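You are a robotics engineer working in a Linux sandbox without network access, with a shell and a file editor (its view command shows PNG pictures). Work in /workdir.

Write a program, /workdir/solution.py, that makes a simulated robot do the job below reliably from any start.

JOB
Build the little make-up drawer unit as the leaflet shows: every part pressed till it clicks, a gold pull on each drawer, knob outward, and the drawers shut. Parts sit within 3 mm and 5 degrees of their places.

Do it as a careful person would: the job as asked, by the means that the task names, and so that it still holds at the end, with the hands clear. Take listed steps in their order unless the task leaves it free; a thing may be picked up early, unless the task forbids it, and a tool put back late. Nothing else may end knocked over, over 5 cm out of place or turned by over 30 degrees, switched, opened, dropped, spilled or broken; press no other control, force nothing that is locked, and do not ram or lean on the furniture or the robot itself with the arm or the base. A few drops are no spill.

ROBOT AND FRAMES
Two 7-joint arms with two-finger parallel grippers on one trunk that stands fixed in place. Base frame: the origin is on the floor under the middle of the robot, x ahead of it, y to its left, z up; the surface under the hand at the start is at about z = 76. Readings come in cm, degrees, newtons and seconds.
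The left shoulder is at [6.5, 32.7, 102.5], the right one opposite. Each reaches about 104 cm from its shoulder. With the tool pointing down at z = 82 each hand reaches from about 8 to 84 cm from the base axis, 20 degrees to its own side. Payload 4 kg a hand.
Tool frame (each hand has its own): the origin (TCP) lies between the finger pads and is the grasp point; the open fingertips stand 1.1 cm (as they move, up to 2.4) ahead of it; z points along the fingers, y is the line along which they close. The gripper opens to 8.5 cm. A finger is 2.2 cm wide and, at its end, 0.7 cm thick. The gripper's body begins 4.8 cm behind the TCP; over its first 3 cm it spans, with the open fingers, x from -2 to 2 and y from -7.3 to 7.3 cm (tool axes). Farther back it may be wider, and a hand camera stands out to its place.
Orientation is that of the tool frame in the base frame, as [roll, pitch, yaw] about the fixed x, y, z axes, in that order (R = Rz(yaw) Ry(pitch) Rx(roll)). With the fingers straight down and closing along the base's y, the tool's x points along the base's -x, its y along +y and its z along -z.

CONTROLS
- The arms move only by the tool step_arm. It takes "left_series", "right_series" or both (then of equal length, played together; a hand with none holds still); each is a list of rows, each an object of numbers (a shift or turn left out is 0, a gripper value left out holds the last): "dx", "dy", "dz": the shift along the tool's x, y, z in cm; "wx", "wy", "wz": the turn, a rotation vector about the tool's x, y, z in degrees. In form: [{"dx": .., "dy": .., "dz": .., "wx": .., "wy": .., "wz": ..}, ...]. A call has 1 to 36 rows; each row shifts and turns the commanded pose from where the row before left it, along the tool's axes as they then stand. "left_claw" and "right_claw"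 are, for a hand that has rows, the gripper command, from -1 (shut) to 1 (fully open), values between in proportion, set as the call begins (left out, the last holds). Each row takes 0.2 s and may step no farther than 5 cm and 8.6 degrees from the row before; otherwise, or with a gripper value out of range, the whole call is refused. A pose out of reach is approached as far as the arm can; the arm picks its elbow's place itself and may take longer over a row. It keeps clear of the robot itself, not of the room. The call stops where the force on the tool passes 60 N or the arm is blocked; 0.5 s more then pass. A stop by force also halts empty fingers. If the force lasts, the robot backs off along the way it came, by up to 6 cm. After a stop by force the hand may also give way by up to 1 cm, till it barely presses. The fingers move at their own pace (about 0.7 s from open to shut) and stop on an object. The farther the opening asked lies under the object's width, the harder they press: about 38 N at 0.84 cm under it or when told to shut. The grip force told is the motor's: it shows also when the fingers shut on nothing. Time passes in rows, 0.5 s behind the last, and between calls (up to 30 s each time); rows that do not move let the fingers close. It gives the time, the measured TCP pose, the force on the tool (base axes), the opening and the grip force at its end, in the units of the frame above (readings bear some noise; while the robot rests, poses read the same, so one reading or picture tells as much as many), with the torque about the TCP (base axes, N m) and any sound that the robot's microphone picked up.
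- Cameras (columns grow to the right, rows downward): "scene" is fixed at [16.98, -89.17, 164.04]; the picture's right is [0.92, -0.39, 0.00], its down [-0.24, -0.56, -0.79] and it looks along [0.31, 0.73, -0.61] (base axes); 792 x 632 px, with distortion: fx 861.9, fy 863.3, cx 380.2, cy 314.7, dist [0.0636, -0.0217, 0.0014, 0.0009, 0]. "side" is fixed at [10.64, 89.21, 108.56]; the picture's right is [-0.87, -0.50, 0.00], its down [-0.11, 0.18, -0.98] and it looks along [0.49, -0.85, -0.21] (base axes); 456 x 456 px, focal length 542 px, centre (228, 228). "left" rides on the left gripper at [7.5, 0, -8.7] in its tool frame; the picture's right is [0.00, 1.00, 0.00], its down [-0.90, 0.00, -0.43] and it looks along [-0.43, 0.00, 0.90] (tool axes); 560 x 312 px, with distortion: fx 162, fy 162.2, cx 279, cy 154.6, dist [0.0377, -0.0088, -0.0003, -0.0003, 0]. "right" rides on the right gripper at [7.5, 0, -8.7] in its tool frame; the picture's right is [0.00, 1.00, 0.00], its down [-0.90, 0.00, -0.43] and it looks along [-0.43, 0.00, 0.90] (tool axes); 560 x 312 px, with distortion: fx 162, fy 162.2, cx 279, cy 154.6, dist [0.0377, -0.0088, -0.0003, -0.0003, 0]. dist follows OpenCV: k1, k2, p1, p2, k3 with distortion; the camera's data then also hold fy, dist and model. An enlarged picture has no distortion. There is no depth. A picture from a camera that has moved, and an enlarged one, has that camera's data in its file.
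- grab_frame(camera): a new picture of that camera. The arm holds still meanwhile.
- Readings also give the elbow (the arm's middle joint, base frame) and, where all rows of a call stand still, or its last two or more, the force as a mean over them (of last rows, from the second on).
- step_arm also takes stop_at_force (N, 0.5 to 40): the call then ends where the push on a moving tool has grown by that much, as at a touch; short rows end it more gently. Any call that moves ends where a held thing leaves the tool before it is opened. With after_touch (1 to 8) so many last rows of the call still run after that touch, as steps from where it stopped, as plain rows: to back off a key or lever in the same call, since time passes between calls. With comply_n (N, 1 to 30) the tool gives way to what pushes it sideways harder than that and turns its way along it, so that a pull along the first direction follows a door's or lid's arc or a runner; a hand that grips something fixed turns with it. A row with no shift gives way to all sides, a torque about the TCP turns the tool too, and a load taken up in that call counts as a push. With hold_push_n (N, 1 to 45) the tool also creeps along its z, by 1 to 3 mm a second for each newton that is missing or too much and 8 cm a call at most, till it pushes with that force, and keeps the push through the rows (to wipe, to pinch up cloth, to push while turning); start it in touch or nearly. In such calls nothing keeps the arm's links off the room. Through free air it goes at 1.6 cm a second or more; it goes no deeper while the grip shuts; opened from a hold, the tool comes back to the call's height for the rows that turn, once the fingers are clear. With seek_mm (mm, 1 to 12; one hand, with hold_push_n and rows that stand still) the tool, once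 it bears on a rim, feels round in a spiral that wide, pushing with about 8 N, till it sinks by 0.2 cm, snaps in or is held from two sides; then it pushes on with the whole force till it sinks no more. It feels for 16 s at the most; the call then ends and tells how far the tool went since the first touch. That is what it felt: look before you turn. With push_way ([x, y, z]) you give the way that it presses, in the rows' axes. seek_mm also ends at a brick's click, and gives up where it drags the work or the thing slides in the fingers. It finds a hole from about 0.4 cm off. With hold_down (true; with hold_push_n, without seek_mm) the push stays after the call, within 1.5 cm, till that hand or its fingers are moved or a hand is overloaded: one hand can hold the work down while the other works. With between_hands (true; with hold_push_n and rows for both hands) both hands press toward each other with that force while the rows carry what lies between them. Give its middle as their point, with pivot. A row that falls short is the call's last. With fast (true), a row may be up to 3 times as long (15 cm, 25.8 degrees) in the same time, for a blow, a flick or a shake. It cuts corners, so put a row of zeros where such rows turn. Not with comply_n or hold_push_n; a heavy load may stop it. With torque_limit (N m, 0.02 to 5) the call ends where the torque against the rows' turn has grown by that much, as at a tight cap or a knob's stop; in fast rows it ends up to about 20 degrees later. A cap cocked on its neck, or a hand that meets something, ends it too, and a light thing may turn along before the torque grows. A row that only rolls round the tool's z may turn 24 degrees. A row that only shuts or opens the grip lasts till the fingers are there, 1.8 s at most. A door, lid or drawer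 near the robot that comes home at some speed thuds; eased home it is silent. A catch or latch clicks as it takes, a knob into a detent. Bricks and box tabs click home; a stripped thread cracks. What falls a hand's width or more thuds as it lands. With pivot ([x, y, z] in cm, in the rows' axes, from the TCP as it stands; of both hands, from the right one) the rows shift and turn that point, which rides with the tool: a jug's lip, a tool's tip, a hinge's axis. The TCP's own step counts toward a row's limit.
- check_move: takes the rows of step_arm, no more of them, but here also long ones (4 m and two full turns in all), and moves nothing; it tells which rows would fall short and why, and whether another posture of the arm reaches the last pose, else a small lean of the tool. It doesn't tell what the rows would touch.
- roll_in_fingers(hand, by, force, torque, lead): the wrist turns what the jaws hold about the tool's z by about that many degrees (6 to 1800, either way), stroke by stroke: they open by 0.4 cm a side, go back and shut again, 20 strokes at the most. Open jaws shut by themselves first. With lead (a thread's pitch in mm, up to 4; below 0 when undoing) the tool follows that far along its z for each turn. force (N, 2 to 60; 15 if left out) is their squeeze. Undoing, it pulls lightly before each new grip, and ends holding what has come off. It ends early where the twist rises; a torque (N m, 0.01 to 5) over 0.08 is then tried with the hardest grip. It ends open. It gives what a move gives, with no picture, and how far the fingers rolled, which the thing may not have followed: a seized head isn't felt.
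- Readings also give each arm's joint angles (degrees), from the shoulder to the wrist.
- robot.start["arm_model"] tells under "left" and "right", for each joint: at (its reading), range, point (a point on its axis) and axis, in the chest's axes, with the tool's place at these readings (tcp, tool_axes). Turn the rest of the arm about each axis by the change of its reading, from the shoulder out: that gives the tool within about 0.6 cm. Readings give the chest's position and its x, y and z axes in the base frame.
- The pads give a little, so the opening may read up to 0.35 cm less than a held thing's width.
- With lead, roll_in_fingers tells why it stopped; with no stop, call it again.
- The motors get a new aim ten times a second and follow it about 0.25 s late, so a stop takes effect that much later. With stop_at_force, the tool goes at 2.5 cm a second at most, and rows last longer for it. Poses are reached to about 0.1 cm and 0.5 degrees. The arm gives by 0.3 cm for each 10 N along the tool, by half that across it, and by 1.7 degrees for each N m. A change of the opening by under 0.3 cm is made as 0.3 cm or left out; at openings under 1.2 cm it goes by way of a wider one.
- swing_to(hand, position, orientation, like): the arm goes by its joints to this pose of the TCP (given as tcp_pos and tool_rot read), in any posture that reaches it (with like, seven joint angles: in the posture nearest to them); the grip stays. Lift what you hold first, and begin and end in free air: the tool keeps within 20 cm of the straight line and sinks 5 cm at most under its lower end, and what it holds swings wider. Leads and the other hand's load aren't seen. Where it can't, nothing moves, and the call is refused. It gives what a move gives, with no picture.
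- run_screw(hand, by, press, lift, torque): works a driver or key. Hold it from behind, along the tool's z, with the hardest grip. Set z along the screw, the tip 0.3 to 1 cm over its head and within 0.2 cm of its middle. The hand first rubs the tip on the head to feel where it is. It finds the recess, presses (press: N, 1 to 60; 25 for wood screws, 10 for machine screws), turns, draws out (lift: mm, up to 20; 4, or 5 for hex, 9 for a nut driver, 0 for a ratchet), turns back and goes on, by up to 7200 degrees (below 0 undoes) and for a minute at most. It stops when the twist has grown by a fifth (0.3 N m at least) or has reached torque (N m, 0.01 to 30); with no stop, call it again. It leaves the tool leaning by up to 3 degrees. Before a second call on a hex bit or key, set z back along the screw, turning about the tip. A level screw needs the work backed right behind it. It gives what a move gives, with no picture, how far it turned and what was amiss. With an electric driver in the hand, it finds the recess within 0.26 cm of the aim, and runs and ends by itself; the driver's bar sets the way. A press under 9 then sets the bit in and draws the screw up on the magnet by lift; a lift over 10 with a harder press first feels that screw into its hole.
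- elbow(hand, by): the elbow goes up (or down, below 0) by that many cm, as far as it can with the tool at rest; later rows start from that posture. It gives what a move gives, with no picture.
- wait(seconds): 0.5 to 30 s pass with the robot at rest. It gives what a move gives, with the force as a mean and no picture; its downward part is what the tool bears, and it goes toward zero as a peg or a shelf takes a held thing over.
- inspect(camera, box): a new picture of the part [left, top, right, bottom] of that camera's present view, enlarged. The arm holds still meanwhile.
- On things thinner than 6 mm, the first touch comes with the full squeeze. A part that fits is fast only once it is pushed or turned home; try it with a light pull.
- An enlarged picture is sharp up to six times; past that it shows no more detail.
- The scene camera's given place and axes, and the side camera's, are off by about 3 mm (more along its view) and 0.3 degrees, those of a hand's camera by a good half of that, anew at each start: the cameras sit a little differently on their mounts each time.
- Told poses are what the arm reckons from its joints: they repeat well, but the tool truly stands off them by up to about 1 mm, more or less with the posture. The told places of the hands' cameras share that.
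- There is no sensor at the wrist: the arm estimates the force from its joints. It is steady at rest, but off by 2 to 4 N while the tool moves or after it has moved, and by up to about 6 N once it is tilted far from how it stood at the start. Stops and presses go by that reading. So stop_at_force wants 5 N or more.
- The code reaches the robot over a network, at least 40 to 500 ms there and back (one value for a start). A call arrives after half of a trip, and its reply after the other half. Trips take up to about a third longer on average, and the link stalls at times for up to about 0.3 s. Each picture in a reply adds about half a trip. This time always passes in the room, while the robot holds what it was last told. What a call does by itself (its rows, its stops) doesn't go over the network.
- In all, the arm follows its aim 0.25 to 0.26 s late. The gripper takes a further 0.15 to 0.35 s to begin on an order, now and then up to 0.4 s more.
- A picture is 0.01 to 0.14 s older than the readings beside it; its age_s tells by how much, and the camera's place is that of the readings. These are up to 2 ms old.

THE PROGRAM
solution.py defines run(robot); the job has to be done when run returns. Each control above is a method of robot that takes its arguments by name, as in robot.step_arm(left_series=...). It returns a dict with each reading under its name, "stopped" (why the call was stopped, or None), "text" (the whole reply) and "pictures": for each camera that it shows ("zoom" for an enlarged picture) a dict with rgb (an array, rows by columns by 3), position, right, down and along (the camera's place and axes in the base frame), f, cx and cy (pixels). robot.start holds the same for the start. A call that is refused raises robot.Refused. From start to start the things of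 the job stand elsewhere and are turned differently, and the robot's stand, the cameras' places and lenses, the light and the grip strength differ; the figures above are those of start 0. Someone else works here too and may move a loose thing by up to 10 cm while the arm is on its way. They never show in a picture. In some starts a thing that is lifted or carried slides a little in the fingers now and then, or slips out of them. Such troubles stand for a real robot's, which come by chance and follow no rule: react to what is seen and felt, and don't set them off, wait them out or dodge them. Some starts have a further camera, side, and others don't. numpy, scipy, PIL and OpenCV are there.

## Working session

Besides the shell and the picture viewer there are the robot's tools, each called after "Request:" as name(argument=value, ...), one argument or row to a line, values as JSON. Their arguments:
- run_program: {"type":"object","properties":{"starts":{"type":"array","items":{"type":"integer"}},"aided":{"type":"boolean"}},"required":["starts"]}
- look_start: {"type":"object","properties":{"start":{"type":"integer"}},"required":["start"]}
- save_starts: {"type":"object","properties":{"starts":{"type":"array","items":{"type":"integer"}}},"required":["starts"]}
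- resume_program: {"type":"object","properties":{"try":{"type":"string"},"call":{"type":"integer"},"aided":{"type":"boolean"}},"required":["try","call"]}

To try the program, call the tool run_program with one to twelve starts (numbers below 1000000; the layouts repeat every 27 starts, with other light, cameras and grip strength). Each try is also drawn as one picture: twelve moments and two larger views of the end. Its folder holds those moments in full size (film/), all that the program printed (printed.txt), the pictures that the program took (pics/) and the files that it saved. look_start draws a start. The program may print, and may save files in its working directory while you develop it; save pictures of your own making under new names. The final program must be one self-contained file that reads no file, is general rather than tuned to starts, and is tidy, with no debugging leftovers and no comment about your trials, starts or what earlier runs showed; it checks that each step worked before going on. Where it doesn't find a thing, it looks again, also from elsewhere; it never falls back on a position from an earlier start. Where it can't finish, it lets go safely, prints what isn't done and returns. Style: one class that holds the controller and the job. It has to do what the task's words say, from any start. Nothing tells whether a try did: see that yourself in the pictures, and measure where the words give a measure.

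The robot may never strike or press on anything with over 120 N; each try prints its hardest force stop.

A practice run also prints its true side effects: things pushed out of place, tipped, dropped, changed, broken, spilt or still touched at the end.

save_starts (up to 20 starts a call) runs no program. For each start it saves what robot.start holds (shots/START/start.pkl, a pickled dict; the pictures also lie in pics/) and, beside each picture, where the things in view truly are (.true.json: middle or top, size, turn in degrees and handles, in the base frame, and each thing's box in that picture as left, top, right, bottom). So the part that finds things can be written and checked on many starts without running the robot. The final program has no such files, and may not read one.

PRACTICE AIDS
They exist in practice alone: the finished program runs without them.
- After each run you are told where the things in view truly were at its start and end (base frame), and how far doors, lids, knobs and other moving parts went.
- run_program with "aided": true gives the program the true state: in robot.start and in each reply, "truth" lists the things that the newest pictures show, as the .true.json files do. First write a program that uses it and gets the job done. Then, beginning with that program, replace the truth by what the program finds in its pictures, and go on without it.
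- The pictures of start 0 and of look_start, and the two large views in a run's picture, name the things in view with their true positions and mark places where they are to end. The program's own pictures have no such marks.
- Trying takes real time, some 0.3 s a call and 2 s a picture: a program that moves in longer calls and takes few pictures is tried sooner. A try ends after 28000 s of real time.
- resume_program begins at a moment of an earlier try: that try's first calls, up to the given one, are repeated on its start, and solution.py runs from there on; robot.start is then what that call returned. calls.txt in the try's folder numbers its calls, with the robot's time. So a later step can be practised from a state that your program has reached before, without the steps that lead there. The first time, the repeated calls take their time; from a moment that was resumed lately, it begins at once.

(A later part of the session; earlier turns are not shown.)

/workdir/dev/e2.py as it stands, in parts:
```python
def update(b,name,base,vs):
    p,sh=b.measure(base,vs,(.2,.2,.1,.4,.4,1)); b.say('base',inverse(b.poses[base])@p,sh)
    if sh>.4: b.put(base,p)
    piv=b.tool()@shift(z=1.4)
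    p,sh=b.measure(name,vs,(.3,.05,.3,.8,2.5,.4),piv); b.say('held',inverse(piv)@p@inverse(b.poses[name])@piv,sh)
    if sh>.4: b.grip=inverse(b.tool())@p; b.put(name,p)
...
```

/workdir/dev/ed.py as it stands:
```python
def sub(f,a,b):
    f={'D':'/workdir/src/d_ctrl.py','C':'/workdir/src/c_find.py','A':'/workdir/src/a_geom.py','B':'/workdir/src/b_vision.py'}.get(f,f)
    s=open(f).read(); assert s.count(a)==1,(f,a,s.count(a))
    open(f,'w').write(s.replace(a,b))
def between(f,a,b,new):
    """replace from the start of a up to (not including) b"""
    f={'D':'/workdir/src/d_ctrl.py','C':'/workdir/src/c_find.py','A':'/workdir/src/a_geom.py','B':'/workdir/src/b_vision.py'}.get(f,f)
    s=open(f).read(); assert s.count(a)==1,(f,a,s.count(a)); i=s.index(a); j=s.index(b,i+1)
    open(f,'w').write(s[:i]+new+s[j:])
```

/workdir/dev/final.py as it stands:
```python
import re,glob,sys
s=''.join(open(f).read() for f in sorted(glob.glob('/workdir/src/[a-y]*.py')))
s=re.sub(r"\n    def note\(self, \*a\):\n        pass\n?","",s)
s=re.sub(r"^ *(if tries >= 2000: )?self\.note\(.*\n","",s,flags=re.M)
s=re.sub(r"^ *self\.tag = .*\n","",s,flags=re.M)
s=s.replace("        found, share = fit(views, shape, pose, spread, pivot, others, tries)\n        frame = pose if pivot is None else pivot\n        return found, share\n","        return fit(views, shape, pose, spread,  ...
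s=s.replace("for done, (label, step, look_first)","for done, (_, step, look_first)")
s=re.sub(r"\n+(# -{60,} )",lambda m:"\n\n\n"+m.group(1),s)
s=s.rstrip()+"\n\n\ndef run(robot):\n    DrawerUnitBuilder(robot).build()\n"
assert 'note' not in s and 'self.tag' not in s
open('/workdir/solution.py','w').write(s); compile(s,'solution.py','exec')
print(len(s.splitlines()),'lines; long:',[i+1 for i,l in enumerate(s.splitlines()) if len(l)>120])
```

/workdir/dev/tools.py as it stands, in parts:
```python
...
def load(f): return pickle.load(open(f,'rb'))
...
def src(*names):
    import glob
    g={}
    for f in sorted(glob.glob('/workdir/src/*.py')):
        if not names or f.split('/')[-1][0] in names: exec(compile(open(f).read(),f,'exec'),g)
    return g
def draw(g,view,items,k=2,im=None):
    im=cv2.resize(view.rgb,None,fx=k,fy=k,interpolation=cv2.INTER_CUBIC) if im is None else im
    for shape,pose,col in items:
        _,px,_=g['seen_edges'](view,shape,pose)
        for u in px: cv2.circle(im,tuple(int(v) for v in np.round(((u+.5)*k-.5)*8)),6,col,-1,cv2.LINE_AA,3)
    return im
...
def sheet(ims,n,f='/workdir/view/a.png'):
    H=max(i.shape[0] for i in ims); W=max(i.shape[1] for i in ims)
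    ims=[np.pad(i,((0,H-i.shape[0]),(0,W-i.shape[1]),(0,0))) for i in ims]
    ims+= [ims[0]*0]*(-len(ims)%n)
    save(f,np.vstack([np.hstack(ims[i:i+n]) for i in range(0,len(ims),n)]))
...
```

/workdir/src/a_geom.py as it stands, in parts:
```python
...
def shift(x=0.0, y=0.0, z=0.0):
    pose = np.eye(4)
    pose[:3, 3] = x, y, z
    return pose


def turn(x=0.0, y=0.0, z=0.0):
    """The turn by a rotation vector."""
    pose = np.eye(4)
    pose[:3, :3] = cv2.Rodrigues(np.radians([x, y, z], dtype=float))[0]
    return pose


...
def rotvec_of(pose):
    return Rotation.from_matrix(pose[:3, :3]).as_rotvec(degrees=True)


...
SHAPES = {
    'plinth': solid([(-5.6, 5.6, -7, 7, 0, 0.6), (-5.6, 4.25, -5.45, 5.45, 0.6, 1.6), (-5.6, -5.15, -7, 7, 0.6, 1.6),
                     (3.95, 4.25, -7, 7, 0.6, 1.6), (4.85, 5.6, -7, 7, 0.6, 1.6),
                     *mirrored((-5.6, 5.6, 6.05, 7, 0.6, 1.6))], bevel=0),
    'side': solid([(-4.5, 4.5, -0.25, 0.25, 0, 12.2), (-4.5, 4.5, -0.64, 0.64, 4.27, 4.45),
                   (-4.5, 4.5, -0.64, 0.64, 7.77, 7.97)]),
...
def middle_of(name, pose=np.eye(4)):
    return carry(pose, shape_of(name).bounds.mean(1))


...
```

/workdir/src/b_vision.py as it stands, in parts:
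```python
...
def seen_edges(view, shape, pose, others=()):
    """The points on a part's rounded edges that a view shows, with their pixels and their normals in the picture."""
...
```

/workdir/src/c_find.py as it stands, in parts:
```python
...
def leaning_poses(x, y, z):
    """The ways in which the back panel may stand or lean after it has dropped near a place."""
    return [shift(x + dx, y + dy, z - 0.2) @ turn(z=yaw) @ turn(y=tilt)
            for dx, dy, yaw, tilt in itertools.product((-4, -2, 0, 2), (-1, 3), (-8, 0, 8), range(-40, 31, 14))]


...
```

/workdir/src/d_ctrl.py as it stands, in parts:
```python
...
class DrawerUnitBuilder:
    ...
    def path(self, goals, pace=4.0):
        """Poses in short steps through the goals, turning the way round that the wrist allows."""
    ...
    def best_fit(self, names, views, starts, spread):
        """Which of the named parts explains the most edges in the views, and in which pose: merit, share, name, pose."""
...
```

Request:
run_program(
  starts=[76,59,66,75,63,56],
  aided=true,
)

```text
start 76: the program ran to its end; ended at 1382 s after 652 calls; force stops 0; side effects: none; picture: runs/026_start76/film.png
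truly, at the start (base frame, cm): pink drawer middle [60.1, 10.5, 78.4], turned -90.0 degrees; pink drawer middle [72.9, 10.5, 78.4], turned -90.0 degrees; pink drawer middle [71.9, 26.9, 78.4], turned 157.0 degrees; ribbed side panel middle [72.7, -37.4, 83.0], turned -90.0 degrees; ribbed side panel middle [72.7, -42.9, 83.0], turned -90.0 degrees; plain back panel middle [74.3, -26.5, 83.0], turned -90.0 degrees; cream top tray middle [62.2, -25.4, 79.5], turned 67.0 degrees; divider middle [60.3, -40.5, 78.6], turned -90.0 degrees; gold drawer pull middle [61.4, 1.0, 77.7], turned 30.0 degrees; gold drawer pull middle [61.9, 26.5, 77.7], turned 0.0 degrees; gold drawer pull middle [61.7, -7.7, 77.7], turned -44.0 degrees; drawer kit board middle [66.5, -7.0, 77.2], turned -90.0 degrees; cream plinth middle [72.6, -7.0, 77.7], turned -90.0 degrees
truly, at the end (base frame, cm): pink drawer middle [60.1, 10.5, 78.4], turned -90.0 degrees; pink drawer middle [72.9, 10.5, 78.4], turned -90.0 degrees; pink drawer middle [71.9, 26.9, 78.4], turned 157.0 degrees; ribbed side panel middle [71.6, -1.2, 83.6], turned -89.0 degrees; ribbed side panel middle [71.8, -12.7, 83.6], turned -89.0 degrees; plain back panel middle [82.2, -13.8, 81.3], turned -90.0 degrees; cream top tray middle [62.2, -25.4, 79.5], turned 67.0 degrees; divider middle [60.3, -40.5, 78.6], turned -90.0 degrees; gold drawer pull middle [61.4, 1.0, 77.7], turned 30.0 degrees; gold drawer pull middle [61.9, 26.5, 77.7], turned 0.0 degrees; gold drawer pull middle [61.7, -7.7, 77.7], turned -44.0 degrees
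Stopped: a back is not to be found. Not done: back panel, bottom drawer, middle drawer, top drawer, top tray, divider, shutting the drawers

start 59: the program ran to its end; ended at 1212 s after 588 calls; force stops 0; side effects: none; picture: runs/026_start59/film.png
truly, at the start (base frame, cm): pink drawer middle [56.6, 6.3, 78.4], turned 83.0 degrees; pink drawer middle [70.4, 13.9, 78.4], turned 11.0 degrees; pink drawer middle [69.8, 36.2, 78.4], turned 114.0 degrees; ribbed side panel middle [72.7, -32.4, 83.0], turned -90.0 degrees; ribbed side panel middle [72.7, -37.9, 83.0], turned -90.0 degrees; plain back panel middle [74.3, -21.5, 83.0], turned -90.0 degrees; cream top tray middle [60.9, -18.0, 79.5], turned 81.0 degrees; divider middle [60.3, -35.5, 78.6], turned -90.0 degrees; gold drawer pull middle [55.0, 30.1, 77.7], turned 104.0 degrees; gold drawer pull middle [61.2, 15.7, 77.7], turned -15.0 degrees; gold drawer pull middle [52.7, 37.1, 77.2], turned 103.0 degrees; drawer kit board middle [66.5, -2.0, 77.2], turned -90.0 degrees; cream plinth middle [72.6, -2.0, 77.7], turned -90.0 degrees
truly, at the end (base frame, cm): pink drawer middle [56.6, 6.3, 78.4], turned 83.0 degrees; pink drawer middle [69.6, 16.0, 78.4], turned 0.0 degrees; pink drawer middle [71.7, 29.2, 78.4], turned 3.0 degrees; ribbed side panel middle [71.9, 3.8, 83.6], turned -90.0 degrees; ribbed side panel middle [71.9, -7.7, 83.6], turned -90.0 degrees; plain back panel middle [82.1, -9.9, 82.0], turned -90.0 degrees; cream top tray middle [60.9, -18.0, 79.5], turned 81.0 degrees; divider middle [60.3, -35.5, 78.6], turned -90.0 degrees; gold drawer pull middle [55.0, 30.1, 77.7], turned 104.0 degrees; gold drawer pull middle [61.2, 15.7, 77.7], turned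 -15.0 degrees; gold drawer pull middle [52.7, 37.1, 77.2], turned 102.0 degrees
Stopped: the drawer is not where it was. Not done: back panel, bottom drawer, middle drawer, top drawer, top tray, divider, shutting the drawers

start 66: the program ran to its end; ended at 1387 s after 641 calls; force stops 0; side effects: none; picture: runs/026_start66/film.png
truly, at the start (base frame, cm): pink drawer middle [53.5, 15.0, 78.4], turned 177.0 degrees; pink drawer middle [67.9, 25.5, 78.4], turned -90.0 degrees; pink drawer middle [68.9, 42.8, 78.4], turned 93.0 degrees; ribbed side panel middle [67.7, -22.4, 83.0], turned -90.0 degrees; ribbed side panel middle [67.7, -27.9, 83.0], turned -90.0 degrees; plain back panel middle [69.3, -11.5, 83.0], turned -90.0 degrees; cream top tray middle [55.4, -15.9, 79.5], turned -95.0 degrees; divider middle [55.3, -25.5, 78.6], turned -90.0 degrees; gold drawer pull middle [49.5, 38.4, 77.7], turned -19.0 degrees; gold drawer pull middle [47.1, 29.2, 77.2], turned 110.0 degrees; gold drawer pull middle [58.7, 36.4, 77.7], turned 154.0 degrees; drawer kit board middle [61.5, 8.0, 77.2], turned -90.0 degrees
truly, at the end (base frame, cm): pink drawer middle [53.5, 15.0, 78.4], turned 177.0 degrees; pink drawer middle [67.9, 25.5, 78.4], turned -90.0 degrees; pink drawer middle [68.9, 42.8, 78.4], turned 93.0 degrees; ribbed side panel middle [66.8, 13.8, 83.6], turned -90.0 degrees; ribbed side panel middle [66.8, 2.3, 83.6], turned -90.0 degrees; plain back panel middle [72.4, -0.1, 82.9], turned -96.0 degrees; cream top tray middle [55.4, -15.9, 79.5], turned -95.0 degrees; divider middle [55.3, -25.5, 78.6], turned -90.0 degrees; gold drawer pull middle [49.5, 38.4, 77.7], turned -19.0 degrees; gold drawer pull middle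 [47.1, 29.2, 77.2], turned 110.0 degrees; gold drawer pull middle [58.7, 36.5, 77.7], turned 154.0 degrees
Stopped: a back is not to be found. Not done: back panel, bottom drawer, middle drawer, top drawer, top tray, divider, shutting the drawers

start 75: the program ran to its end; ended at 1238 s after 603 calls; force stops 0; side effects: none; picture: runs/026_start75/film.png
truly, at the start (base frame, cm): pink drawer middle [57.1, 21.9, 78.4], turned -83.0 degrees; pink drawer middle [72.9, 20.5, 78.4], turned -90.0 degrees; pink drawer middle [70.5, 35.7, 78.4], turned 86.0 degrees; ribbed side panel middle [72.7, -27.4, 83.0], turned -90.0 degrees; ribbed side panel middle [72.7, -32.9, 83.0], turned -90.0 degrees; plain back panel middle [74.3, -16.5, 83.0], turned -90.0 degrees; cream top tray middle [61.1, -16.5, 79.5], turned -90.0 degrees; divider middle [60.3, -30.5, 78.6], turned -90.0 degrees; gold drawer pull middle [56.7, 39.2, 77.7], turned -157.0 degrees; gold drawer pull middle [62.0, 40.7, 77.7], turned -85.0 degrees; gold drawer pull middle [57.6, 5.6, 77.7], turned 56.0 degrees; drawer kit board middle [66.5, 3.0, 77.2], turned -90.0 degrees
truly, at the end (base frame, cm): pink drawer middle [57.1, 21.9, 78.4], turned -83.0 degrees; pink drawer middle [72.9, 20.5, 78.4], turned -90.0 degrees; pink drawer middle [70.5, 35.7, 78.4], turned 86.0 degrees; ribbed side panel middle [71.8, 8.8, 83.6], turned -90.0 degrees; ribbed side panel middle [71.8, -2.7, 83.6], turned -90.0 degrees; plain back panel middle [77.6, -6.0, 82.9], turned -97.0 degrees; cream top tray middle [61.1, -16.5, 79.5], turned -90.0 degrees; divider middle [60.3, -30.5, 78.6], turned -90.0 degrees; gold drawer pull middle [56.7, 39.2, 77.7], turned -157.0 degrees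; gold drawer pull middle [62.0, 40.7, 77.7], turned -85.0 degrees; gold drawer pull middle [57.6, 5.6, 77.7], turned 56.0 degrees
Stopped: a back is not to be found. Not done: back panel, bottom drawer, middle drawer, top drawer, top tray, divider, shutting the drawers

start 63: the program ran to its end; ended at 906 s after 545 calls; force stops 0; side effects: none; picture: runs/026_start63/film.png
truly, at the start (base frame, cm): pink drawer middle [56.8, 17.6, 78.4], turned -96.0 degrees; pink drawer middle [72.9, 10.5, 78.4], turned -90.0 degrees; pink drawer middle [75.0, 26.6, 78.4], turned -123.0 degrees; ribbed side panel middle [72.7, -37.4, 83.0], turned -90.0 degrees; ribbed side panel middle [72.7, -42.9, 83.0], turned -90.0 degrees; plain back panel middle [74.3, -26.5, 83.0], turned -90.0 degrees; cream top tray middle [59.7, -27.8, 79.5], turned 18.0 degrees; divider middle [60.3, -40.5, 78.6], turned -90.0 degrees; gold drawer pull middle [59.6, 32.1, 77.7], turned 88.0 degrees; gold drawer pull middle [54.2, 27.0, 77.7], turned 153.0 degrees; gold drawer pull middle [55.4, -0.2, 77.7], turned -32.0 degrees; drawer kit board middle [66.5, -7.0, 77.2], turned -90.0 degrees; cream plinth middle [72.6, -7.0, 77.7], turned -90.0 degrees
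truly, at the end (base frame, cm): pink drawer middle [72.3, -6.8, 83.5], turned -90.0 degrees; pink drawer middle [72.3, -6.9, 80.0], turned -90.0 degrees; pink drawer middle [72.3, -6.8, 87.0], turned -90.0 degrees; ribbed side panel middle [72.1, -1.1, 83.6], turned -90.0 degrees; ribbed side panel middle [72.1, -12.6, 83.6], turned -90.0 degrees; plain back panel middle [77.2, -6.8, 83.6], turned -90.0 degrees; cream top tray middle [72.7, -6.8, 91.3], turned -90.0 degrees; divider middle [72.7, -6.8, 91.8], turned -90.0 degrees; gold drawer pull middle [67.1, -6.8, 87.7], turned -90.0 degrees; gold drawer pull middle [67.1, -6.9, 80.7], turned -90.0 degrees; gold drawer pull middle [67.1, -6.8, 84.2], turned -90.0 degrees

start 56: the program ran to its end; ended at 1513 s after 705 calls; force stops 0; side effects: none; picture: runs/026_start56/film.png
truly, at the start (base frame, cm): pink drawer middle [60.1, 10.5, 78.4], turned -90.0 degrees; pink drawer middle [72.9, 10.5, 78.4], turned -90.0 degrees; pink drawer middle [69.4, 28.0, 78.4], turned -118.0 degrees; ribbed side panel middle [72.7, -37.4, 83.0], turned -90.0 degrees; ribbed side panel middle [72.7, -42.9, 83.0], turned -90.0 degrees; plain back panel middle [74.3, -26.5, 83.0], turned -90.0 degrees; cream top tray middle [61.1, -26.5, 79.5], turned -90.0 degrees; divider middle [60.3, -40.5, 78.6], turned -90.0 degrees; gold drawer pull middle [55.2, 31.1, 77.7], turned 12.0 degrees; gold drawer pull middle [63.8, -2.2, 77.7], turned 68.0 degrees; gold drawer pull middle [57.3, -1.7, 77.7], turned 136.0 degrees; drawer kit board middle [66.5, -7.0, 77.2], turned -90.0 degrees; cream plinth middle [72.6, -7.0, 77.7], turned -90.0 degrees
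truly, at the end (base frame, cm): pink drawer middle [72.3, -6.9, 80.0], turned -90.0 degrees; pink drawer middle [72.3, -6.9, 83.5], turned -90.0 degrees; pink drawer middle [72.3, -6.9, 87.0], turned -90.0 degrees; ribbed side panel middle [72.1, -1.1, 83.6], turned -90.0 degrees; ribbed side panel middle [72.1, -12.6, 83.6], turned -90.0 degrees; plain back panel middle [77.2, -6.8, 83.6], turned 90.0 degrees; cream top tray middle [72.7, -6.9, 91.3], turned -90.0 degrees; divider middle [72.7, -6.9, 91.8], turned -90.0 degrees; gold drawer pull middle [67.1, -6.9, 84.2], turned -90.0 degrees; gold drawer pull middle [67.1, -6.9, 87.7], turned -90.0 degrees; gold drawer pull middle [67.1, -6.9, 80.7], turned -90.0 degrees
```

```bash
cd /workdir && for s in 66 75 59 76 56; do echo == $s; grep -n "DROP\|SETBACK\|examined back\|MOUNTED\|lost" runs/026_start$s/log.txt | cut -c1-200 | head -16; done; cat dev/tools.py
```

```text
== 66
1:DROPS {'drawer': np.float64(1.8415234608921909), 'pull': np.float64(1.2747305463157572), 'back': np.float64(1.5605892827939987)}
128:MOUNTED side 1 [ 0.12  0.04  0.08 -0.04 -0.97 -0.17]
173:MOUNTED side 2 [-0.17  0.04  0.02  0.11 -0.18 -0.03]
187:DROP back 1 [ 74.26   0.88  81.35   0.01 -10.04   0.2 ]
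189:SETBACK induced slip
206:examined back [ 74.44  12.55  76.12  -0.8  -21.38  -3.12] [ 74.95  12.76  75.11  -0.83 -15.67  -0.1 ] 0.4538483
211:examined back [73.85 22.82 76.75 37.26 14.47 -4.02] [74.28 22.91 77.22 35.67 -0.88  0.27] 0.4881781
217:examined back [ 69.35 -11.35  76.8    0.    -0.     0.25] [ 69.58 -10.79  77.31   1.92  -0.15   0.6 ] 0.26571098
232:examined back [ 74.64  14.62  76.26  -0.94 -24.57  -2.16] [ 74.36  14.74  75.78  -0.21 -11.32   0.  ] 0.46749482
237:examined back [  72.52   16.77   75.01  -52.58  -50.91 -148.02] [  72.49   16.84   75.34  -58.15  -50.27 -146.54] 0.08624533
243:examined back [ 69.35 -11.35  76.8    0.    -0.     0.25] [ 68.98 -11.28  77.82   0.4    2.71  -0.89] 0.27588806
258:examined back [ 73.9    9.36  76.27  -0.28 -25.79  -2.33] [ 74.15   9.19  75.18   3.69 -21.21   0.3 ] 0.41466352
263:examined back [  72.35    3.06   75.36  -52.93  -49.9  -142.05] [  72.45    3.55   75.72  -52.01  -33.66 -144.63] 0.06721191
269:examined back [ 69.35 -11.35  76.8    0.    -0.     0.25] [ 70.42 -12.17  77.    -1.13  -4.93  -0.41] 0.34107566
270:SETBACK a back is not to be found
287:examined back [ 73.75   9.87  76.    -0.87 -21.19  -2.33] [ 73.43   9.01  75.32  -1.58 -17.11  -0.1 ] 0.45227975
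== 75
1:DROPS {'drawer': np.float64(0.49225732987903836), 'pull': np.float64(2.7361322057072712), 'back': np.float64(1.33254419850478)}
127:MOUNTED side 1 [-0.03  0.05  0.06  0.08 -0.46  0.13]
172:MOUNTED side 2 [-0.05  0.01  0.05  0.23 -0.34 -0.18]
186:DROP back 1 [ 79.33  -7.73  81.49   0.04 -10.12  -0.2 ]
188:SETBACK induced slip
205:examined back [ 79.52   3.64  76.82   0.47 -21.49  -0.02] [ 79.99   4.11  76.65   0.51 -20.73   0.04] 0.56510615
212:SETBACK the fingers missed the back
230:examined back [ 79.24   9.21  77.28   0.24 -22.05  -4.09] [ 79.96   9.28  76.87   0.14 -20.38  -0.03] 0.52558506
235:examined back [  78.17   -7.77   81.2    -7.76  -60.73 -163.17] [ 79.09  -6.63  81.9  -13.99  59.02 166.19] 0.471717
241:examined back [ 74.47 -16.37  76.74  -0.     0.     0.03] [ 74.66 -16.3   76.49   0.87   2.21   0.4 ] 0.2491653
256:examined back [ 80.03   7.55  76.78  -0.42 -25.78  -0.22] [ 79.92   7.72  76.96   0.97 -20.7    0.46] 0.47303438
261:examined back [  77.9    11.97   74.92  -51.32  -52.24 -151.48] [  78.28   11.76   74.88  -55.16  -54.48 -148.1 ] 0.08370338
267:examined back [ 74.47 -16.37  76.74  -0.     0.     0.03] [ 73.91 -16.3   77.66  -1.17   2.77  -0.35] 0.29321843
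282:examined back [79.58  6.48 76.97 -1.1  37.61 -1.17] [79.7   6.53 78.15 -6.8  40.79 -3.32] 0.37483785
287:examined back [ 78.12  -1.28  74.54 -36.91  32.46  15.5 ] [ 77.94  -0.39  73.68 -38.45  29.21  14.1 ] 0.12889439
293:examined back [ 74.47 -16.37  76.74  -0.     0.     0.03] [ 73.38 -16.64  76.96   1.09   4.46  -0.03] 0.29723918
== 59
1:DROPS {'drawer': np.float64(0.558021345146328), 'pull': np.float64(1.7176623752051987), 'back': np.float64(1.414261264387656)}
127:MOUNTED side 1 [ 0.15  0.1   0.1   0.14 -1.18 -0.03]
139:SETBACK the side slipped out of the fingers
203:MOUNTED side 2 [ 0.01 -0.01  0.05 -0.   -0.49 -0.23]
217:DROP back 1 [ 79.44 -12.92  81.58  -0.18 -10.03  -0.03]
219:SETBACK induced slip
236:examined back [ 78.63  -1.59  76.31   0.04 -21.79   0.36] [ 79.32  -0.88  76.56   0.9  -18.27   0.24] 0.5346036
244:SETBACK the fingers missed the back
261:examined back [ 80.09   3.35  76.07  -0.07 -22.85   0.4 ] [ 80.15   4.04  75.1    3.74 -19.7   -0.18] 0.4614739
267:examined back [ 78.01 -14.64  75.54 -34.94  26.77   6.72] [ 78.3  -13.75  75.19 -30.99  25.38   8.54] 0.07852081
272:examined back [ 74.23 -21.5   76.94   0.     0.    -0.02] [ 74.18 -21.59  76.64  -0.23   2.11   0.4 ] 0.22003861
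287:examined back [ 80.     2.91  76.35   0.3  -24.71   0.5 ] [ 79.41   2.08  76.37  -2.3  -22.99  -0.22] 0.41958708
293:examined back [ 77.94 -14.98  75.75 -41.22  30.74   9.61] [ 78.02 -14.66  75.73 -40.85  30.45   9.35] 0.06233269
298:examined back [ 74.23 -21.5   76.94   0.     0.    -0.02] [ 73.4  -22.09  77.68  -1.25   5.54  -0.62] 0.290347
313:examined back [ 80.07   3.26  76.35  -0.03 -27.39   0.13] [ 79.38   3.12  76.58   0.08 -23.24  -0.07] 0.46415886
319:examined back [  77.4   -15.33   75.21  -53.05  -54.48 -147.02] [  78.09  -15.15   75.88  -45.85  -55.75 -147.47] 0.0629423
== 76
1:DROPS {'drawer': np.float64(1.4615638212568831), 'pull': np.float64(0.4616284755462824), 'back': np.float64(1.4737113107509652)}
126:MOUNTED side 1 [-0.14  0.09  0.08  0.11 -0.35  0.13]
171:MOUNTED side 2 [-0.11  0.04  0.06 -0.22 -0.4  -0.15]
186:DROP back 1 [ 79.25 -16.14  81.42  -0.05  -9.91   0.6 ]
188:SETBACK induced slip
205:examined back [ 79.62  -6.    76.12  -0.8  -21.54  -2.73] [ 79.54  -6.07  75.23  -1.43 -18.83  -0.04] 0.41307184
210:examined back [ 78.82   8.14  76.73  21.09 -65.02 162.06] [ 78.59   8.62  76.93  18.7  -69.8  162.91] 0.12714617
216:examined back [ 74.3  -26.5   76.67  -0.     0.     0.15] [ 74.24 -27.2   77.64   1.     1.31   0.61] 0.25676218
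231:examined back [ 79.93  -4.41  76.35  -0.26 -24.65   0.33] [ 79.9   -3.53  75.92  13.98 -19.63   1.05] 0.5347358
239:SETBACK the fingers missed the back
256:examined back [ 79.85   0.97  76.48  -0.96 -22.53   0.1 ] [ 79.92   1.26  76.15   7.01 -20.17   0.67] 0.41461295
261:examined back [ 78.67   0.27  76.09 -43.61  31.44  16.84] [ 78.23  -0.33  76.8  -55.37  32.96  13.82] 0.077906065
267:examined back [ 74.3  -26.5   76.67  -0.     0.     0.15] [ 74.3  -25.96  77.34   0.52   0.96   0.31] 0.3004775
282:examined back [ 79.85  -1.8   76.49   2.   -24.82   0.8 ] [ 79.43  -1.69  75.84   4.84 -18.     0.31] 0.43688178
287:examined back [ 77.87   8.21  75.42  42.49  35.85 -13.1 ] [ 77.14   8.62  76.02  42.95  38.43 -11.43] 0.06977525
293:examined back [ 74.3  -26.5   76.67  -0.     0.     0.15] [ 73.15 -26.39  77.68  -1.79   6.13  -0.4 ] 0.31765
== 56
1:DROPS {'drawer': np.float64(3.2125232964203825), 'pull': np.float64(1.799806981385062), 'back': np.float64(1.6199428242767193)}
127:MOUNTED side 1 [-0.01  0.1   0.06  0.27 -0.52  0.23]
172:MOUNTED side 2 [-0.1   0.06  0.01  0.27 -0.16 -0.13]
186:DROP back 1 [ 79.27 -14.09  81.6    0.1   -9.97   0.74]
188:SETBACK induced slip
205:examined back [ 79.22  -8.87  76.23   0.95 -21.56   2.41] [ 79.39  -9.18  75.89  -0.17 -13.85  -0.01] 0.6228026
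265:MOUNTED back [ 0.42 -0.11 -0.18 -1.61 -1.06 -0.04]
314:DROP pull 1 1 [  58.11   -4.27   83.04    0.79   -4.66 -108.93]
316:SETBACK induced slip
374:SETBACK a pull does not click that way up
402:SETBACK the pull is not where it was
457:MOUNTED pull 3 [-0.07 -0.    0.12 -0.19 -0.09 -0.11]
575:MOUNTED pull 2 [ 0.01  0.01 -0.02  0.1  -0.08 -0.19]
664:DROP drawer 1 1 [ 69.49  27.96  78.7    0.63   0.7  -21.  ]
666:SETBACK induced slip
707:SETBACK the pull slipped out of the fingers
import sys; sys.path.insert(0,'/workdir/dev')
from base import *
def load(f): return pickle.load(open(f,'rb'))
def rectify(p, o, ux, uy, ext, res=0.015, grid=1.0):
    """plane image: columns along ux, rows along uy; ext=(u0,u1,v0,v1)"""
    u = np.arange(ext[0],ext[1],res); v = np.arange(ext[2],ext[3],res)
    U,V = np.meshgrid(u,v)
    X = np.array(o,float)+U[...,None]*np.array(ux,float)+V[...,None]*np.array(uy,float)
    q = project(p, X.reshape(-1,3)).reshape(*U.shape,2).astype(np.float32)
    im = cv2.remap(p['rgb'], q[...,0], q[...,1], cv2.INTER_CUBIC)
    return im,u,v
def gridded(im,u,v,grid=1.0):
    im=im.copy()
    for g in np.arange(np.ceil(u[0]/grid)*grid,u[-1],grid):
        i=int(round((g-u[0])/(u[1]-u[0]))); im[::6,i]=(0,255,255); cv2.putText(im,'%g'%g,(i+2,12),0,0.4,(255,255,0))
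    for g in np.arange(np.ceil(v[0]/grid)*grid,v[-1],grid):
        i=int(round((g-v[0])/(v[1]-v[0]))); im[i,::6]=(0,255,255); cv2.putText(im,'%g'%g,(2,i-2),0,0.4,(255,255,0))
    return im
def edges(prof,u,thr=1.5):
    from scipy.ndimage import gaussian_filter1d
    g=np.linalg.norm(gaussian_filter1d(prof.astype(float),1.2,axis=0,order=1),axis=-1)
    return [(round(float(u[i]),3),round(float(g[i]),1)) for i in range(1,len(g)-1) if g[i]>thr and g[i]>=g[i-1] and g[i]>g[i+1]]
def save(f,im): cv2.imwrite(f,im[...,::-1])

def src(*names):
    import glob
    g={}
    for f in sorted(glob.glob('/workdir/src/*.py')):
        if not names or f.split('/')[-1][0] in names: exec(compile(open(f).read(),f,'exec'),g)
    return g
def draw(g,view,items,k=2,im=None):
    im=cv2.resize(view.rgb,None,fx=k,fy=k,interpolation=cv2.INTER_CUBIC) if im is None else im
    for shape,pose,col in items:
        _,px,_=g['seen_edges'](view,shape,pose)
        for u in px: cv2.circle(im,tuple(int(v) for v in np.round(((u+.5)*k-.5)*8)),6,col,-1,cv2.LINE_AA,3)
    return im
def views(d,tag=None,g=None):
    import glob,types
    out=[]
    for f in sorted(glob.glob(d+'/v[0-9]*.pkl')):
        v=load(f)
        if tag and not v['tag'].startswith(tag): continue
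        if g is not None:
            w=g['view_of'](dict(rgb=v['rgb'],position=v['eye'],right=v['axes'][0],down=v['axes'][1],along=v['axes'][2],f=v['f'],cx=v['centre'][0],cy=v['centre'][1]))
            v={**vars(w),**v}
        v=types.SimpleNamespace(**v); v.file=f; out.append(v)
    return out
def sheet(ims,n,f='/workdir/view/a.png'):
    H=max(i.shape[0] for i in ims); W=max(i.shape[1] for i in ims)
    ims=[np.pad(i,((0,H-i.shape[0]),(0,W-i.shape[1]),(0,0))) for i in ims]
    ims+= [ims[0]*0]*(-len(ims)%n)
    save(f,np.vstack([np.hstack(ims[i:i+n]) for i in range(0,len(ims),n)]))
def things(s):
    import json,glob
    th={}
    for f in sorted(glob.glob(f'/workdir/shots/{s%27}/pics/*.true.json')):
        for t in json.load(open(f))['things']: th[(t['name'],tuple(t['centre']))]=t
    return list(th.values())
```

View /workdir/runs/026_start66/film.png

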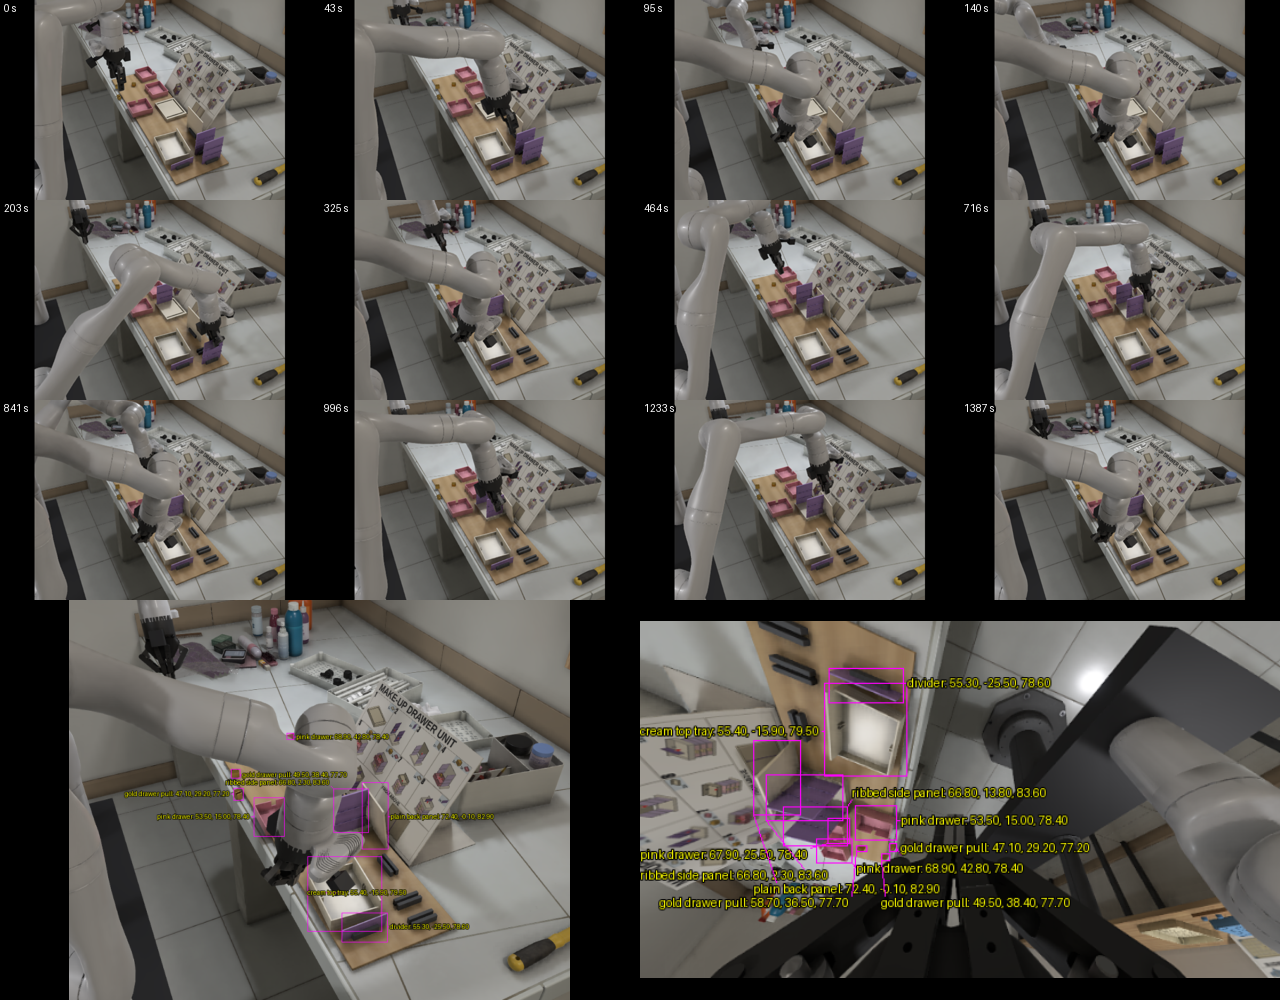

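```bash
cd /workdir && sed -n 1,40p dev/pulls1.py; sed -n 186,207p runs/026_start66/log.txt | cut -c1-200; nproc
```

```text
import sys; sys.path.insert(0,'/workdir/dev')
from tools import *
import glob,re,types,os
cv2.setNumThreads(1)
g=src(); globals().update({k:g[k] for k in ('shift','turn','SHAPES','fit','OVER','resting_poses','seen_edges','place_of','shape_of','FIXTURES','carry')})
def getview(f):
    v=load(f); w=g['view_of'](dict(rgb=v['rgb'],position=v['eye'],right=v['axes'][0],down=v['axes'][1],along=v['axes'][2],f=v['f'],cx=v['centre'][0],cy=v['centre'][1]))
    return types.SimpleNamespace(**{**vars(w),**v})
cases=[]
for f in sorted(glob.glob('runs/01[5-9]_*/log.txt')+glob.glob('runs/02[0-4]_*/log.txt')):
    vs=[]
    for l in open(f):
        m=re.match(r'  #\d+ view (\d+)',l)
        if m: vs.append(int(m[1]))
        if l.startswith('examined pull'):
            cases.append((os.path.dirname(f),vs[-2:],np.array(l.split('[')[1].split(']')[0].split(),float)[:3]))
part=int(sys.argv[1]); out=[]
for d,idx,spot in cases[part::2]:
    if not os.path.exists(f'{d}/v{idx[1]:03d}.pkl'): continue
    V=[getview(f'{d}/v{i:03d}.pkl') for i in idx]; P=V[1].poses
    tr=[t for v in V for t in v.truth or [] if 'pull' in t['name'] and np.hypot(*(np.array(t['centre'])-spot)[:2])<2.2]
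    others=[(shape_of(n).boxes,p) for n,p in P.items() if n not in FIXTURES]
    S=SHAPES['pull']
    def trial(start,tries):
        pose,share=fit(V,S,start,(.3,.3,.2,4,4,6),shift(*place_of(start)),others,tries)
        return pose,share,sum(len(seen_edges(v,S,pose,others)[0]) for v in V)
    rough=[trial(s,500) for s in resting_poses(shift(*spot),P['board'])]
    keep={*np.argsort([-r[1] for r in rough])[:6],*np.argsort([-(r[1]-.3)*r[2] for r in rough])[:6]}
    out.append(dict(d=d,idx=idx,spot=spot,truth=tr[-1] if tr else None,board=P['board'],rough=rough,fine={k:trial(rough[k][0],1500) for k in keep}))
pickle.dump(out,open(f'/tmp/pulls{part}.pkl','wb')); print(len(out))
  #135 r t=254.2 n=4  p=[72.1, -0.97, 93.61] r=[167.0, -39.2, 98.5] F=[0.2, 0.0, 1.9] w=0.48 q=[-9, 65, -60, 55, 20, 54, 69]  
DROP back 1 [ 74.26   0.88  81.35   0.01 -10.04   0.2 ]
  #136 r t=255.9 n=5 {'right_claw': -0.6470588235294117} p=[72.09, 6.34, 93.65] r=[167.0, -39.2, 98.5] F=[1.6, 0.3, 2.5] w=1.48 q=[0, 66, -58, 49, 21, 54, 66]  
SETBACK induced slip
  #137 r t=257.4 n=4 {'right_claw': -0.6235294117647059} p=[72.09, 6.32, 93.65] r=[167.0, -39.3, 98.5] F=[1.6, 0.2, 2.5] w=1.48 q=[0, 66, -58, 49, 21, 54, 66]  
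  #138 r t=259.2 n=6  p=[71.46, 3.45, 97.09] r=[167.0, -39.2, 98.6] F=[0.3, 1.3, 0.6] w=1.48 q=[-4, 63, -60, 51, 21, 57, 65]  
  #139 r t=263.9 n=20  p=[52.46, -1.96, 107.81] r=[179.9, -15.3, 0.3] F=[0.8, 0.4, 0.9] w=1.48 q=[25, 27, -24, 69, 22, 75, -49]  
  #140 view 51 r back panel
  #141 r t=266.9 n=10  p=[52.5, -22.9, 107.83] r=[179.9, -15.0, 0.2] F=[-1.1, 1.5, 2.0] w=1.48 q=[-2, 14, -21, 88, 10, 65, -21]  
  #142 view 52 r back panel
  #143 r t=271.4 n=16 {'right_claw': -1.0} p=[37.54, -29.98, 105.78] r=[-172.9, 18.7, -68.5] F=[1.0, 0.3, 1.3] w=0.0 q=[-20, 4, -6, 104, -20, 78, -51]  
  #144 l t=275.3 n=16  p=[52.42, 18.09, 107.85] r=[-179.8, -15.0, 0.4] F=[-2.7, 0.9, -1.4] w=0.0 q=[5, 16, -21, 85, 13, 67, -29]  
  #145 view 53 l back panel
  #146 l t=278.2 n=10  p=[52.33, 39.12, 107.83] r=[-179.9, -15.0, 0.2] F=[0.1, -1.4, -0.3] w=0.0 q=[-20, 11, -13, 90, 1, 64, 6]  
  #147 view 54 l back panel
measure plinth 4 [-0.07  0.07 -0.04 -0.02  0.11  0.53] 0.55382335
  #148 l t=290.4 n=13  p=[60.2, 6.69, 98.88] r=[-179.9, -15.0, 0.2] F=[-4.4, 0.5, 0.2] w=0.0 q=[21, 34, -16, 73, 20, 62, -41]  
  #149 view 55 l back panel
  #150 l t=292.9 n=8  p=[66.26, 18.73, 98.9] r=[179.9, -14.9, -0.1] F=[-1.8, -2.3, -1.0] w=0.0 q=[6, 36, -17, 70, 16, 62, -24]  
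  #151 view 56 l back panel
examined back [ 74.44  12.55  76.12  -0.8  -21.38  -3.12] [ 74.95  12.76  75.11  -0.83 -15.67  -0.1 ] 0.4538483
  #152 l t=296.9 n=6  p=[62.96, 13.17, 98.88] r=[179.9, -14.9, -0.1] F=[-0.8, -0.6, -0.9] w=0.0 q=[13, 34, -16, 74, 17, 61, -32]  
2
```

```bash
cd /workdir && cat > dev/back2.py <<'EOF'
import sys; sys.path.insert(0,'/workdir/dev')
from tools import *
import glob,re,types,os,time,itertools
cv2.setNumThreads(1)
g=src(); globals().update({k:g[k] for k in ('shift','turn','SHAPES','fit','seen_edges','place_of','shape_of','FIXTURES','carry','middle_of','rotvec_of')})
np.set_printoptions(precision=2,suppress=True,linewidth=200)
def getview(f):
    v=load(f); w=g['view_of'](dict(rgb=v['rgb'],position=v['eye'],right=v['axes'][0],down=v['axes'][1],along=v['axes'][2],f=v['f'],cx=v['centre'][0],cy=v['centre'][1]))
    return types.SimpleNamespace(**{**vars(w),**v})
ims=[]
for d in sys.argv[1:]:
    L=open(d+'/log.txt').read().split('\n'); i=[k for k,l in enumerate(L) if l.startswith('DROP back')][0]
    drop=np.array(L[i].split('[')[1].split(']')[0].split(),float)
    idx=[int(m[1]) for l in L[i:] if (m:=re.match(r'  #\d+ view (\d+)',l))][:4]
    V=[getview(f'{d}/v{k:03d}.pkl') for k in idx]
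    B=g['DrawerUnitBuilder'].__new__(g['DrawerUnitBuilder']); B.poses=dict(V[-1].poses); B.fitted={}; B.load=None
    tr=[t['centre'] for v in V for t in v.truth or [] if 'back' in t['name']]
    t=time.time()
    starts=[shift(drop[0]+dx,drop[1]+7+dy,76.7)@turn(z=yaw)@turn(y=tilt) for dx,dy,yaw,tilt in itertools.product((-4,-2,0,2),(-10,-6,-2,2),(-8,0,8),range(-40,31,14))]
    m,s,_,p=B.best_fit(['back'],V,starts,(0.5,1,0.4,1,4,3))
    print(d,'drop',drop[:3],'merit %.1f share %.2f'%(m,s),middle_of('back',p),rotvec_of(p),'truth',tr[-1:],round(time.time()-t,1))
    for v in V:
        if len(seen_edges(v,SHAPES['back'],p)[0])>30: ims.append(draw(g,v,[(SHAPES['back'],p,(255,0,0))],1))
sheet(ims[:12],3,f'/workdir/view/b{len(sys.argv)}.png')
EOF
(python3 dev/back2.py runs/026_start66 runs/026_start75 runs/026_start56 &  python3 dev/back2.py runs/026_start59 runs/026_start76; wait)
```

```text
runs/026_start59 drop [ 79.44 -12.92  81.58] merit 28.9 share 0.75 [ 82.34 -10.05  81.8 ] [ 0.01 35.11 -0.48] truth [[82.1, -9.9, 82.0]] 15.5
runs/026_start76 drop [ 79.25 -16.14  81.42] merit 58.7 share 0.73 [ 76.75 -19.24  82.71] [ -0.82 -21.55   0.22] truth [[82.2, -13.8, 81.3]] 14.7
runs/026_start66 drop [74.26  0.88 81.35] merit 59.8 share 0.68 [72.73  3.89 83.  ] [ -0.24 -10.06  -1.09] truth [[72.6, 3.9, 82.9]] 16.1
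runs/026_start75 drop [79.33 -7.73 81.49] merit 72.5 share 0.71 [77.72 -5.81 82.72] [ -0.23 -13.47  -6.95] truth [[77.6, -6.0, 82.9]] 15.0
runs/026_start56 drop [ 79.27 -14.09  81.6 ] merit 66.3 share 0.69 [ 77.98 -11.14  82.01] [ -0.62 -14.23   0.43] truth [[78.0, -11.2, 82.0]] 8.5
```

```bash
cd /workdir && cat > /tmp/e.py <<'EOF'
import sys; sys.path.insert(0,'/workdir/dev')
from ed import *
sub('C','''after it has dropped near a place."""''','''after it has dropped on its way leftward to a place."""''')
sub('C',"itertools.product((-4, -2, 0, 2), (-1, 3), (-8, 0, 8), range(-40, 31, 14))]","itertools.product(range(-4, 3, 2), range(-10, 3, 4), (-8, 0, 8), range(-40, 31, 14))]")
EOF
python3 /tmp/e.py; python3 dev/final.py; awk 'length>120{print FILENAME":"FNR": "$0}' src/*.py | grep -v "self.note"; grep -n "SETBACK\|DROP\|MOUNTED\|examined pull" runs/026_start63/log.txt | cut -c1-150
```

```text
1689 lines; long: [559, 613, 620, 867, 1063, 1130, 1139, 1261, 1481]
src/c_find.py:65:     field = ndimage.gaussian_filter(overhead(views, z + RIM_HEIGHTS[kind], edge_field), 0.15 / CELL).astype(np.complex64)
src/c_find.py:119: PAINTS = {'wood': (0, 0), 'grey': (-0.18, -0.27), 'cream': (-0.11, -0.17), 'pink': (0.12, -0.2), 'purple': (0.05, -0.44)}
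src/c_find.py:126:             for dx, dy, yaw, tilt in itertools.product(range(-4, 3, 2), range(-10, 3, 4), (-8, 0, 8), range(-40, 31, 14))]
src/d_ctrl.py:203:         """Brings the held part to each pose in turn, making up for what the joints' friction left of the step before."""
src/d_ctrl.py:406:         """Which of the named parts explains the most edges in the views, and in which pose: merit, share, name, pose."""
src/d_ctrl.py:475:                               (kind == 'pull' or abs(wrap(2 * (yaw_of(pose) - yaw_of(spot)))) < 12) for spot in spots[kind])
src/d_ctrl.py:485:                 yield self.best_fit([name], views, leaning_poses(*last_seen[:2], BOARD_HEIGHT), (0.5, 1, 0.4, 1, 4, 3))[3]
src/d_ctrl.py:608:         """Drags a thin part that lies flat till one end juts out over the board's front edge, where it can be pinched."""
src/d_ctrl.py:829:                 self.grip, self.origin, self.poses[name] = (p @ OVER for p in (self.grip, self.origin, self.poses[name]))
1:DROPS {'drawer': np.float64(1.5505665090751306), 'pull': np.float64(0.8500771882003535)}
74:examined pull 3 [59.4  31.6  77.54  0.    0.    0.  ] [ 59.49  32.07  77.58   0.28   0.2  178.31] 0.7431665
79:examined pull 2 [55.4  -0.2  77.54  0.    0.    0.  ] [55.27 -0.27 77.53 -4.14 -2.2  57.95] 0.72641766
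84:examined pull 1 [54.2  27.2  77.54  0.    0.    0.  ] [  54.02   27.06   77.77   -1.2    -0.84 -116.89] 0.6749211
126:MOUNTED side 1 [-0.1   0.05  0.03  0.01 -0.57 -0.05]
171:MOUNTED side 2 [-0.07 -0.03  0.03 -0.03 -0.34 -0.06]
219:MOUNTED back [ 0.1   0.3   0.04  0.95 -0.53  0.17]
242:DROP pull 2 1 [66.2   9.33 82.02 -0.22  0.49  7.  ]
244:SETBACK induced slip
262:examined pull 2 [61.8  11.2  77.54  0.    0.    0.  ] [ 61.76  11.24  77.7   -1.11   1.29 -27.06] 0.7572254
313:MOUNTED pull 1 [ 0.1   0.01  0.08 -0.   -0.08  0.22]
402:DROP drawer 3 1 [60.69 14.2  82.7   0.5   0.44 -3.07]
404:SETBACK induced slip
474:MOUNTED pull 2 [ 0.11 -0.01 -0.13 -0.09 -0.44  0.36]
607:MOUNTED pull 3 [ 0.02  0.02 -0.04  0.01 -0.06  0.07]
724:MOUNTED tray [ 0.01  0.03  0.07 -0.27 -0.01 -0.05]
785:MOUNTED divider [ 0.12  0.01  0.15 -0.15 -1.8  -0.19]
```

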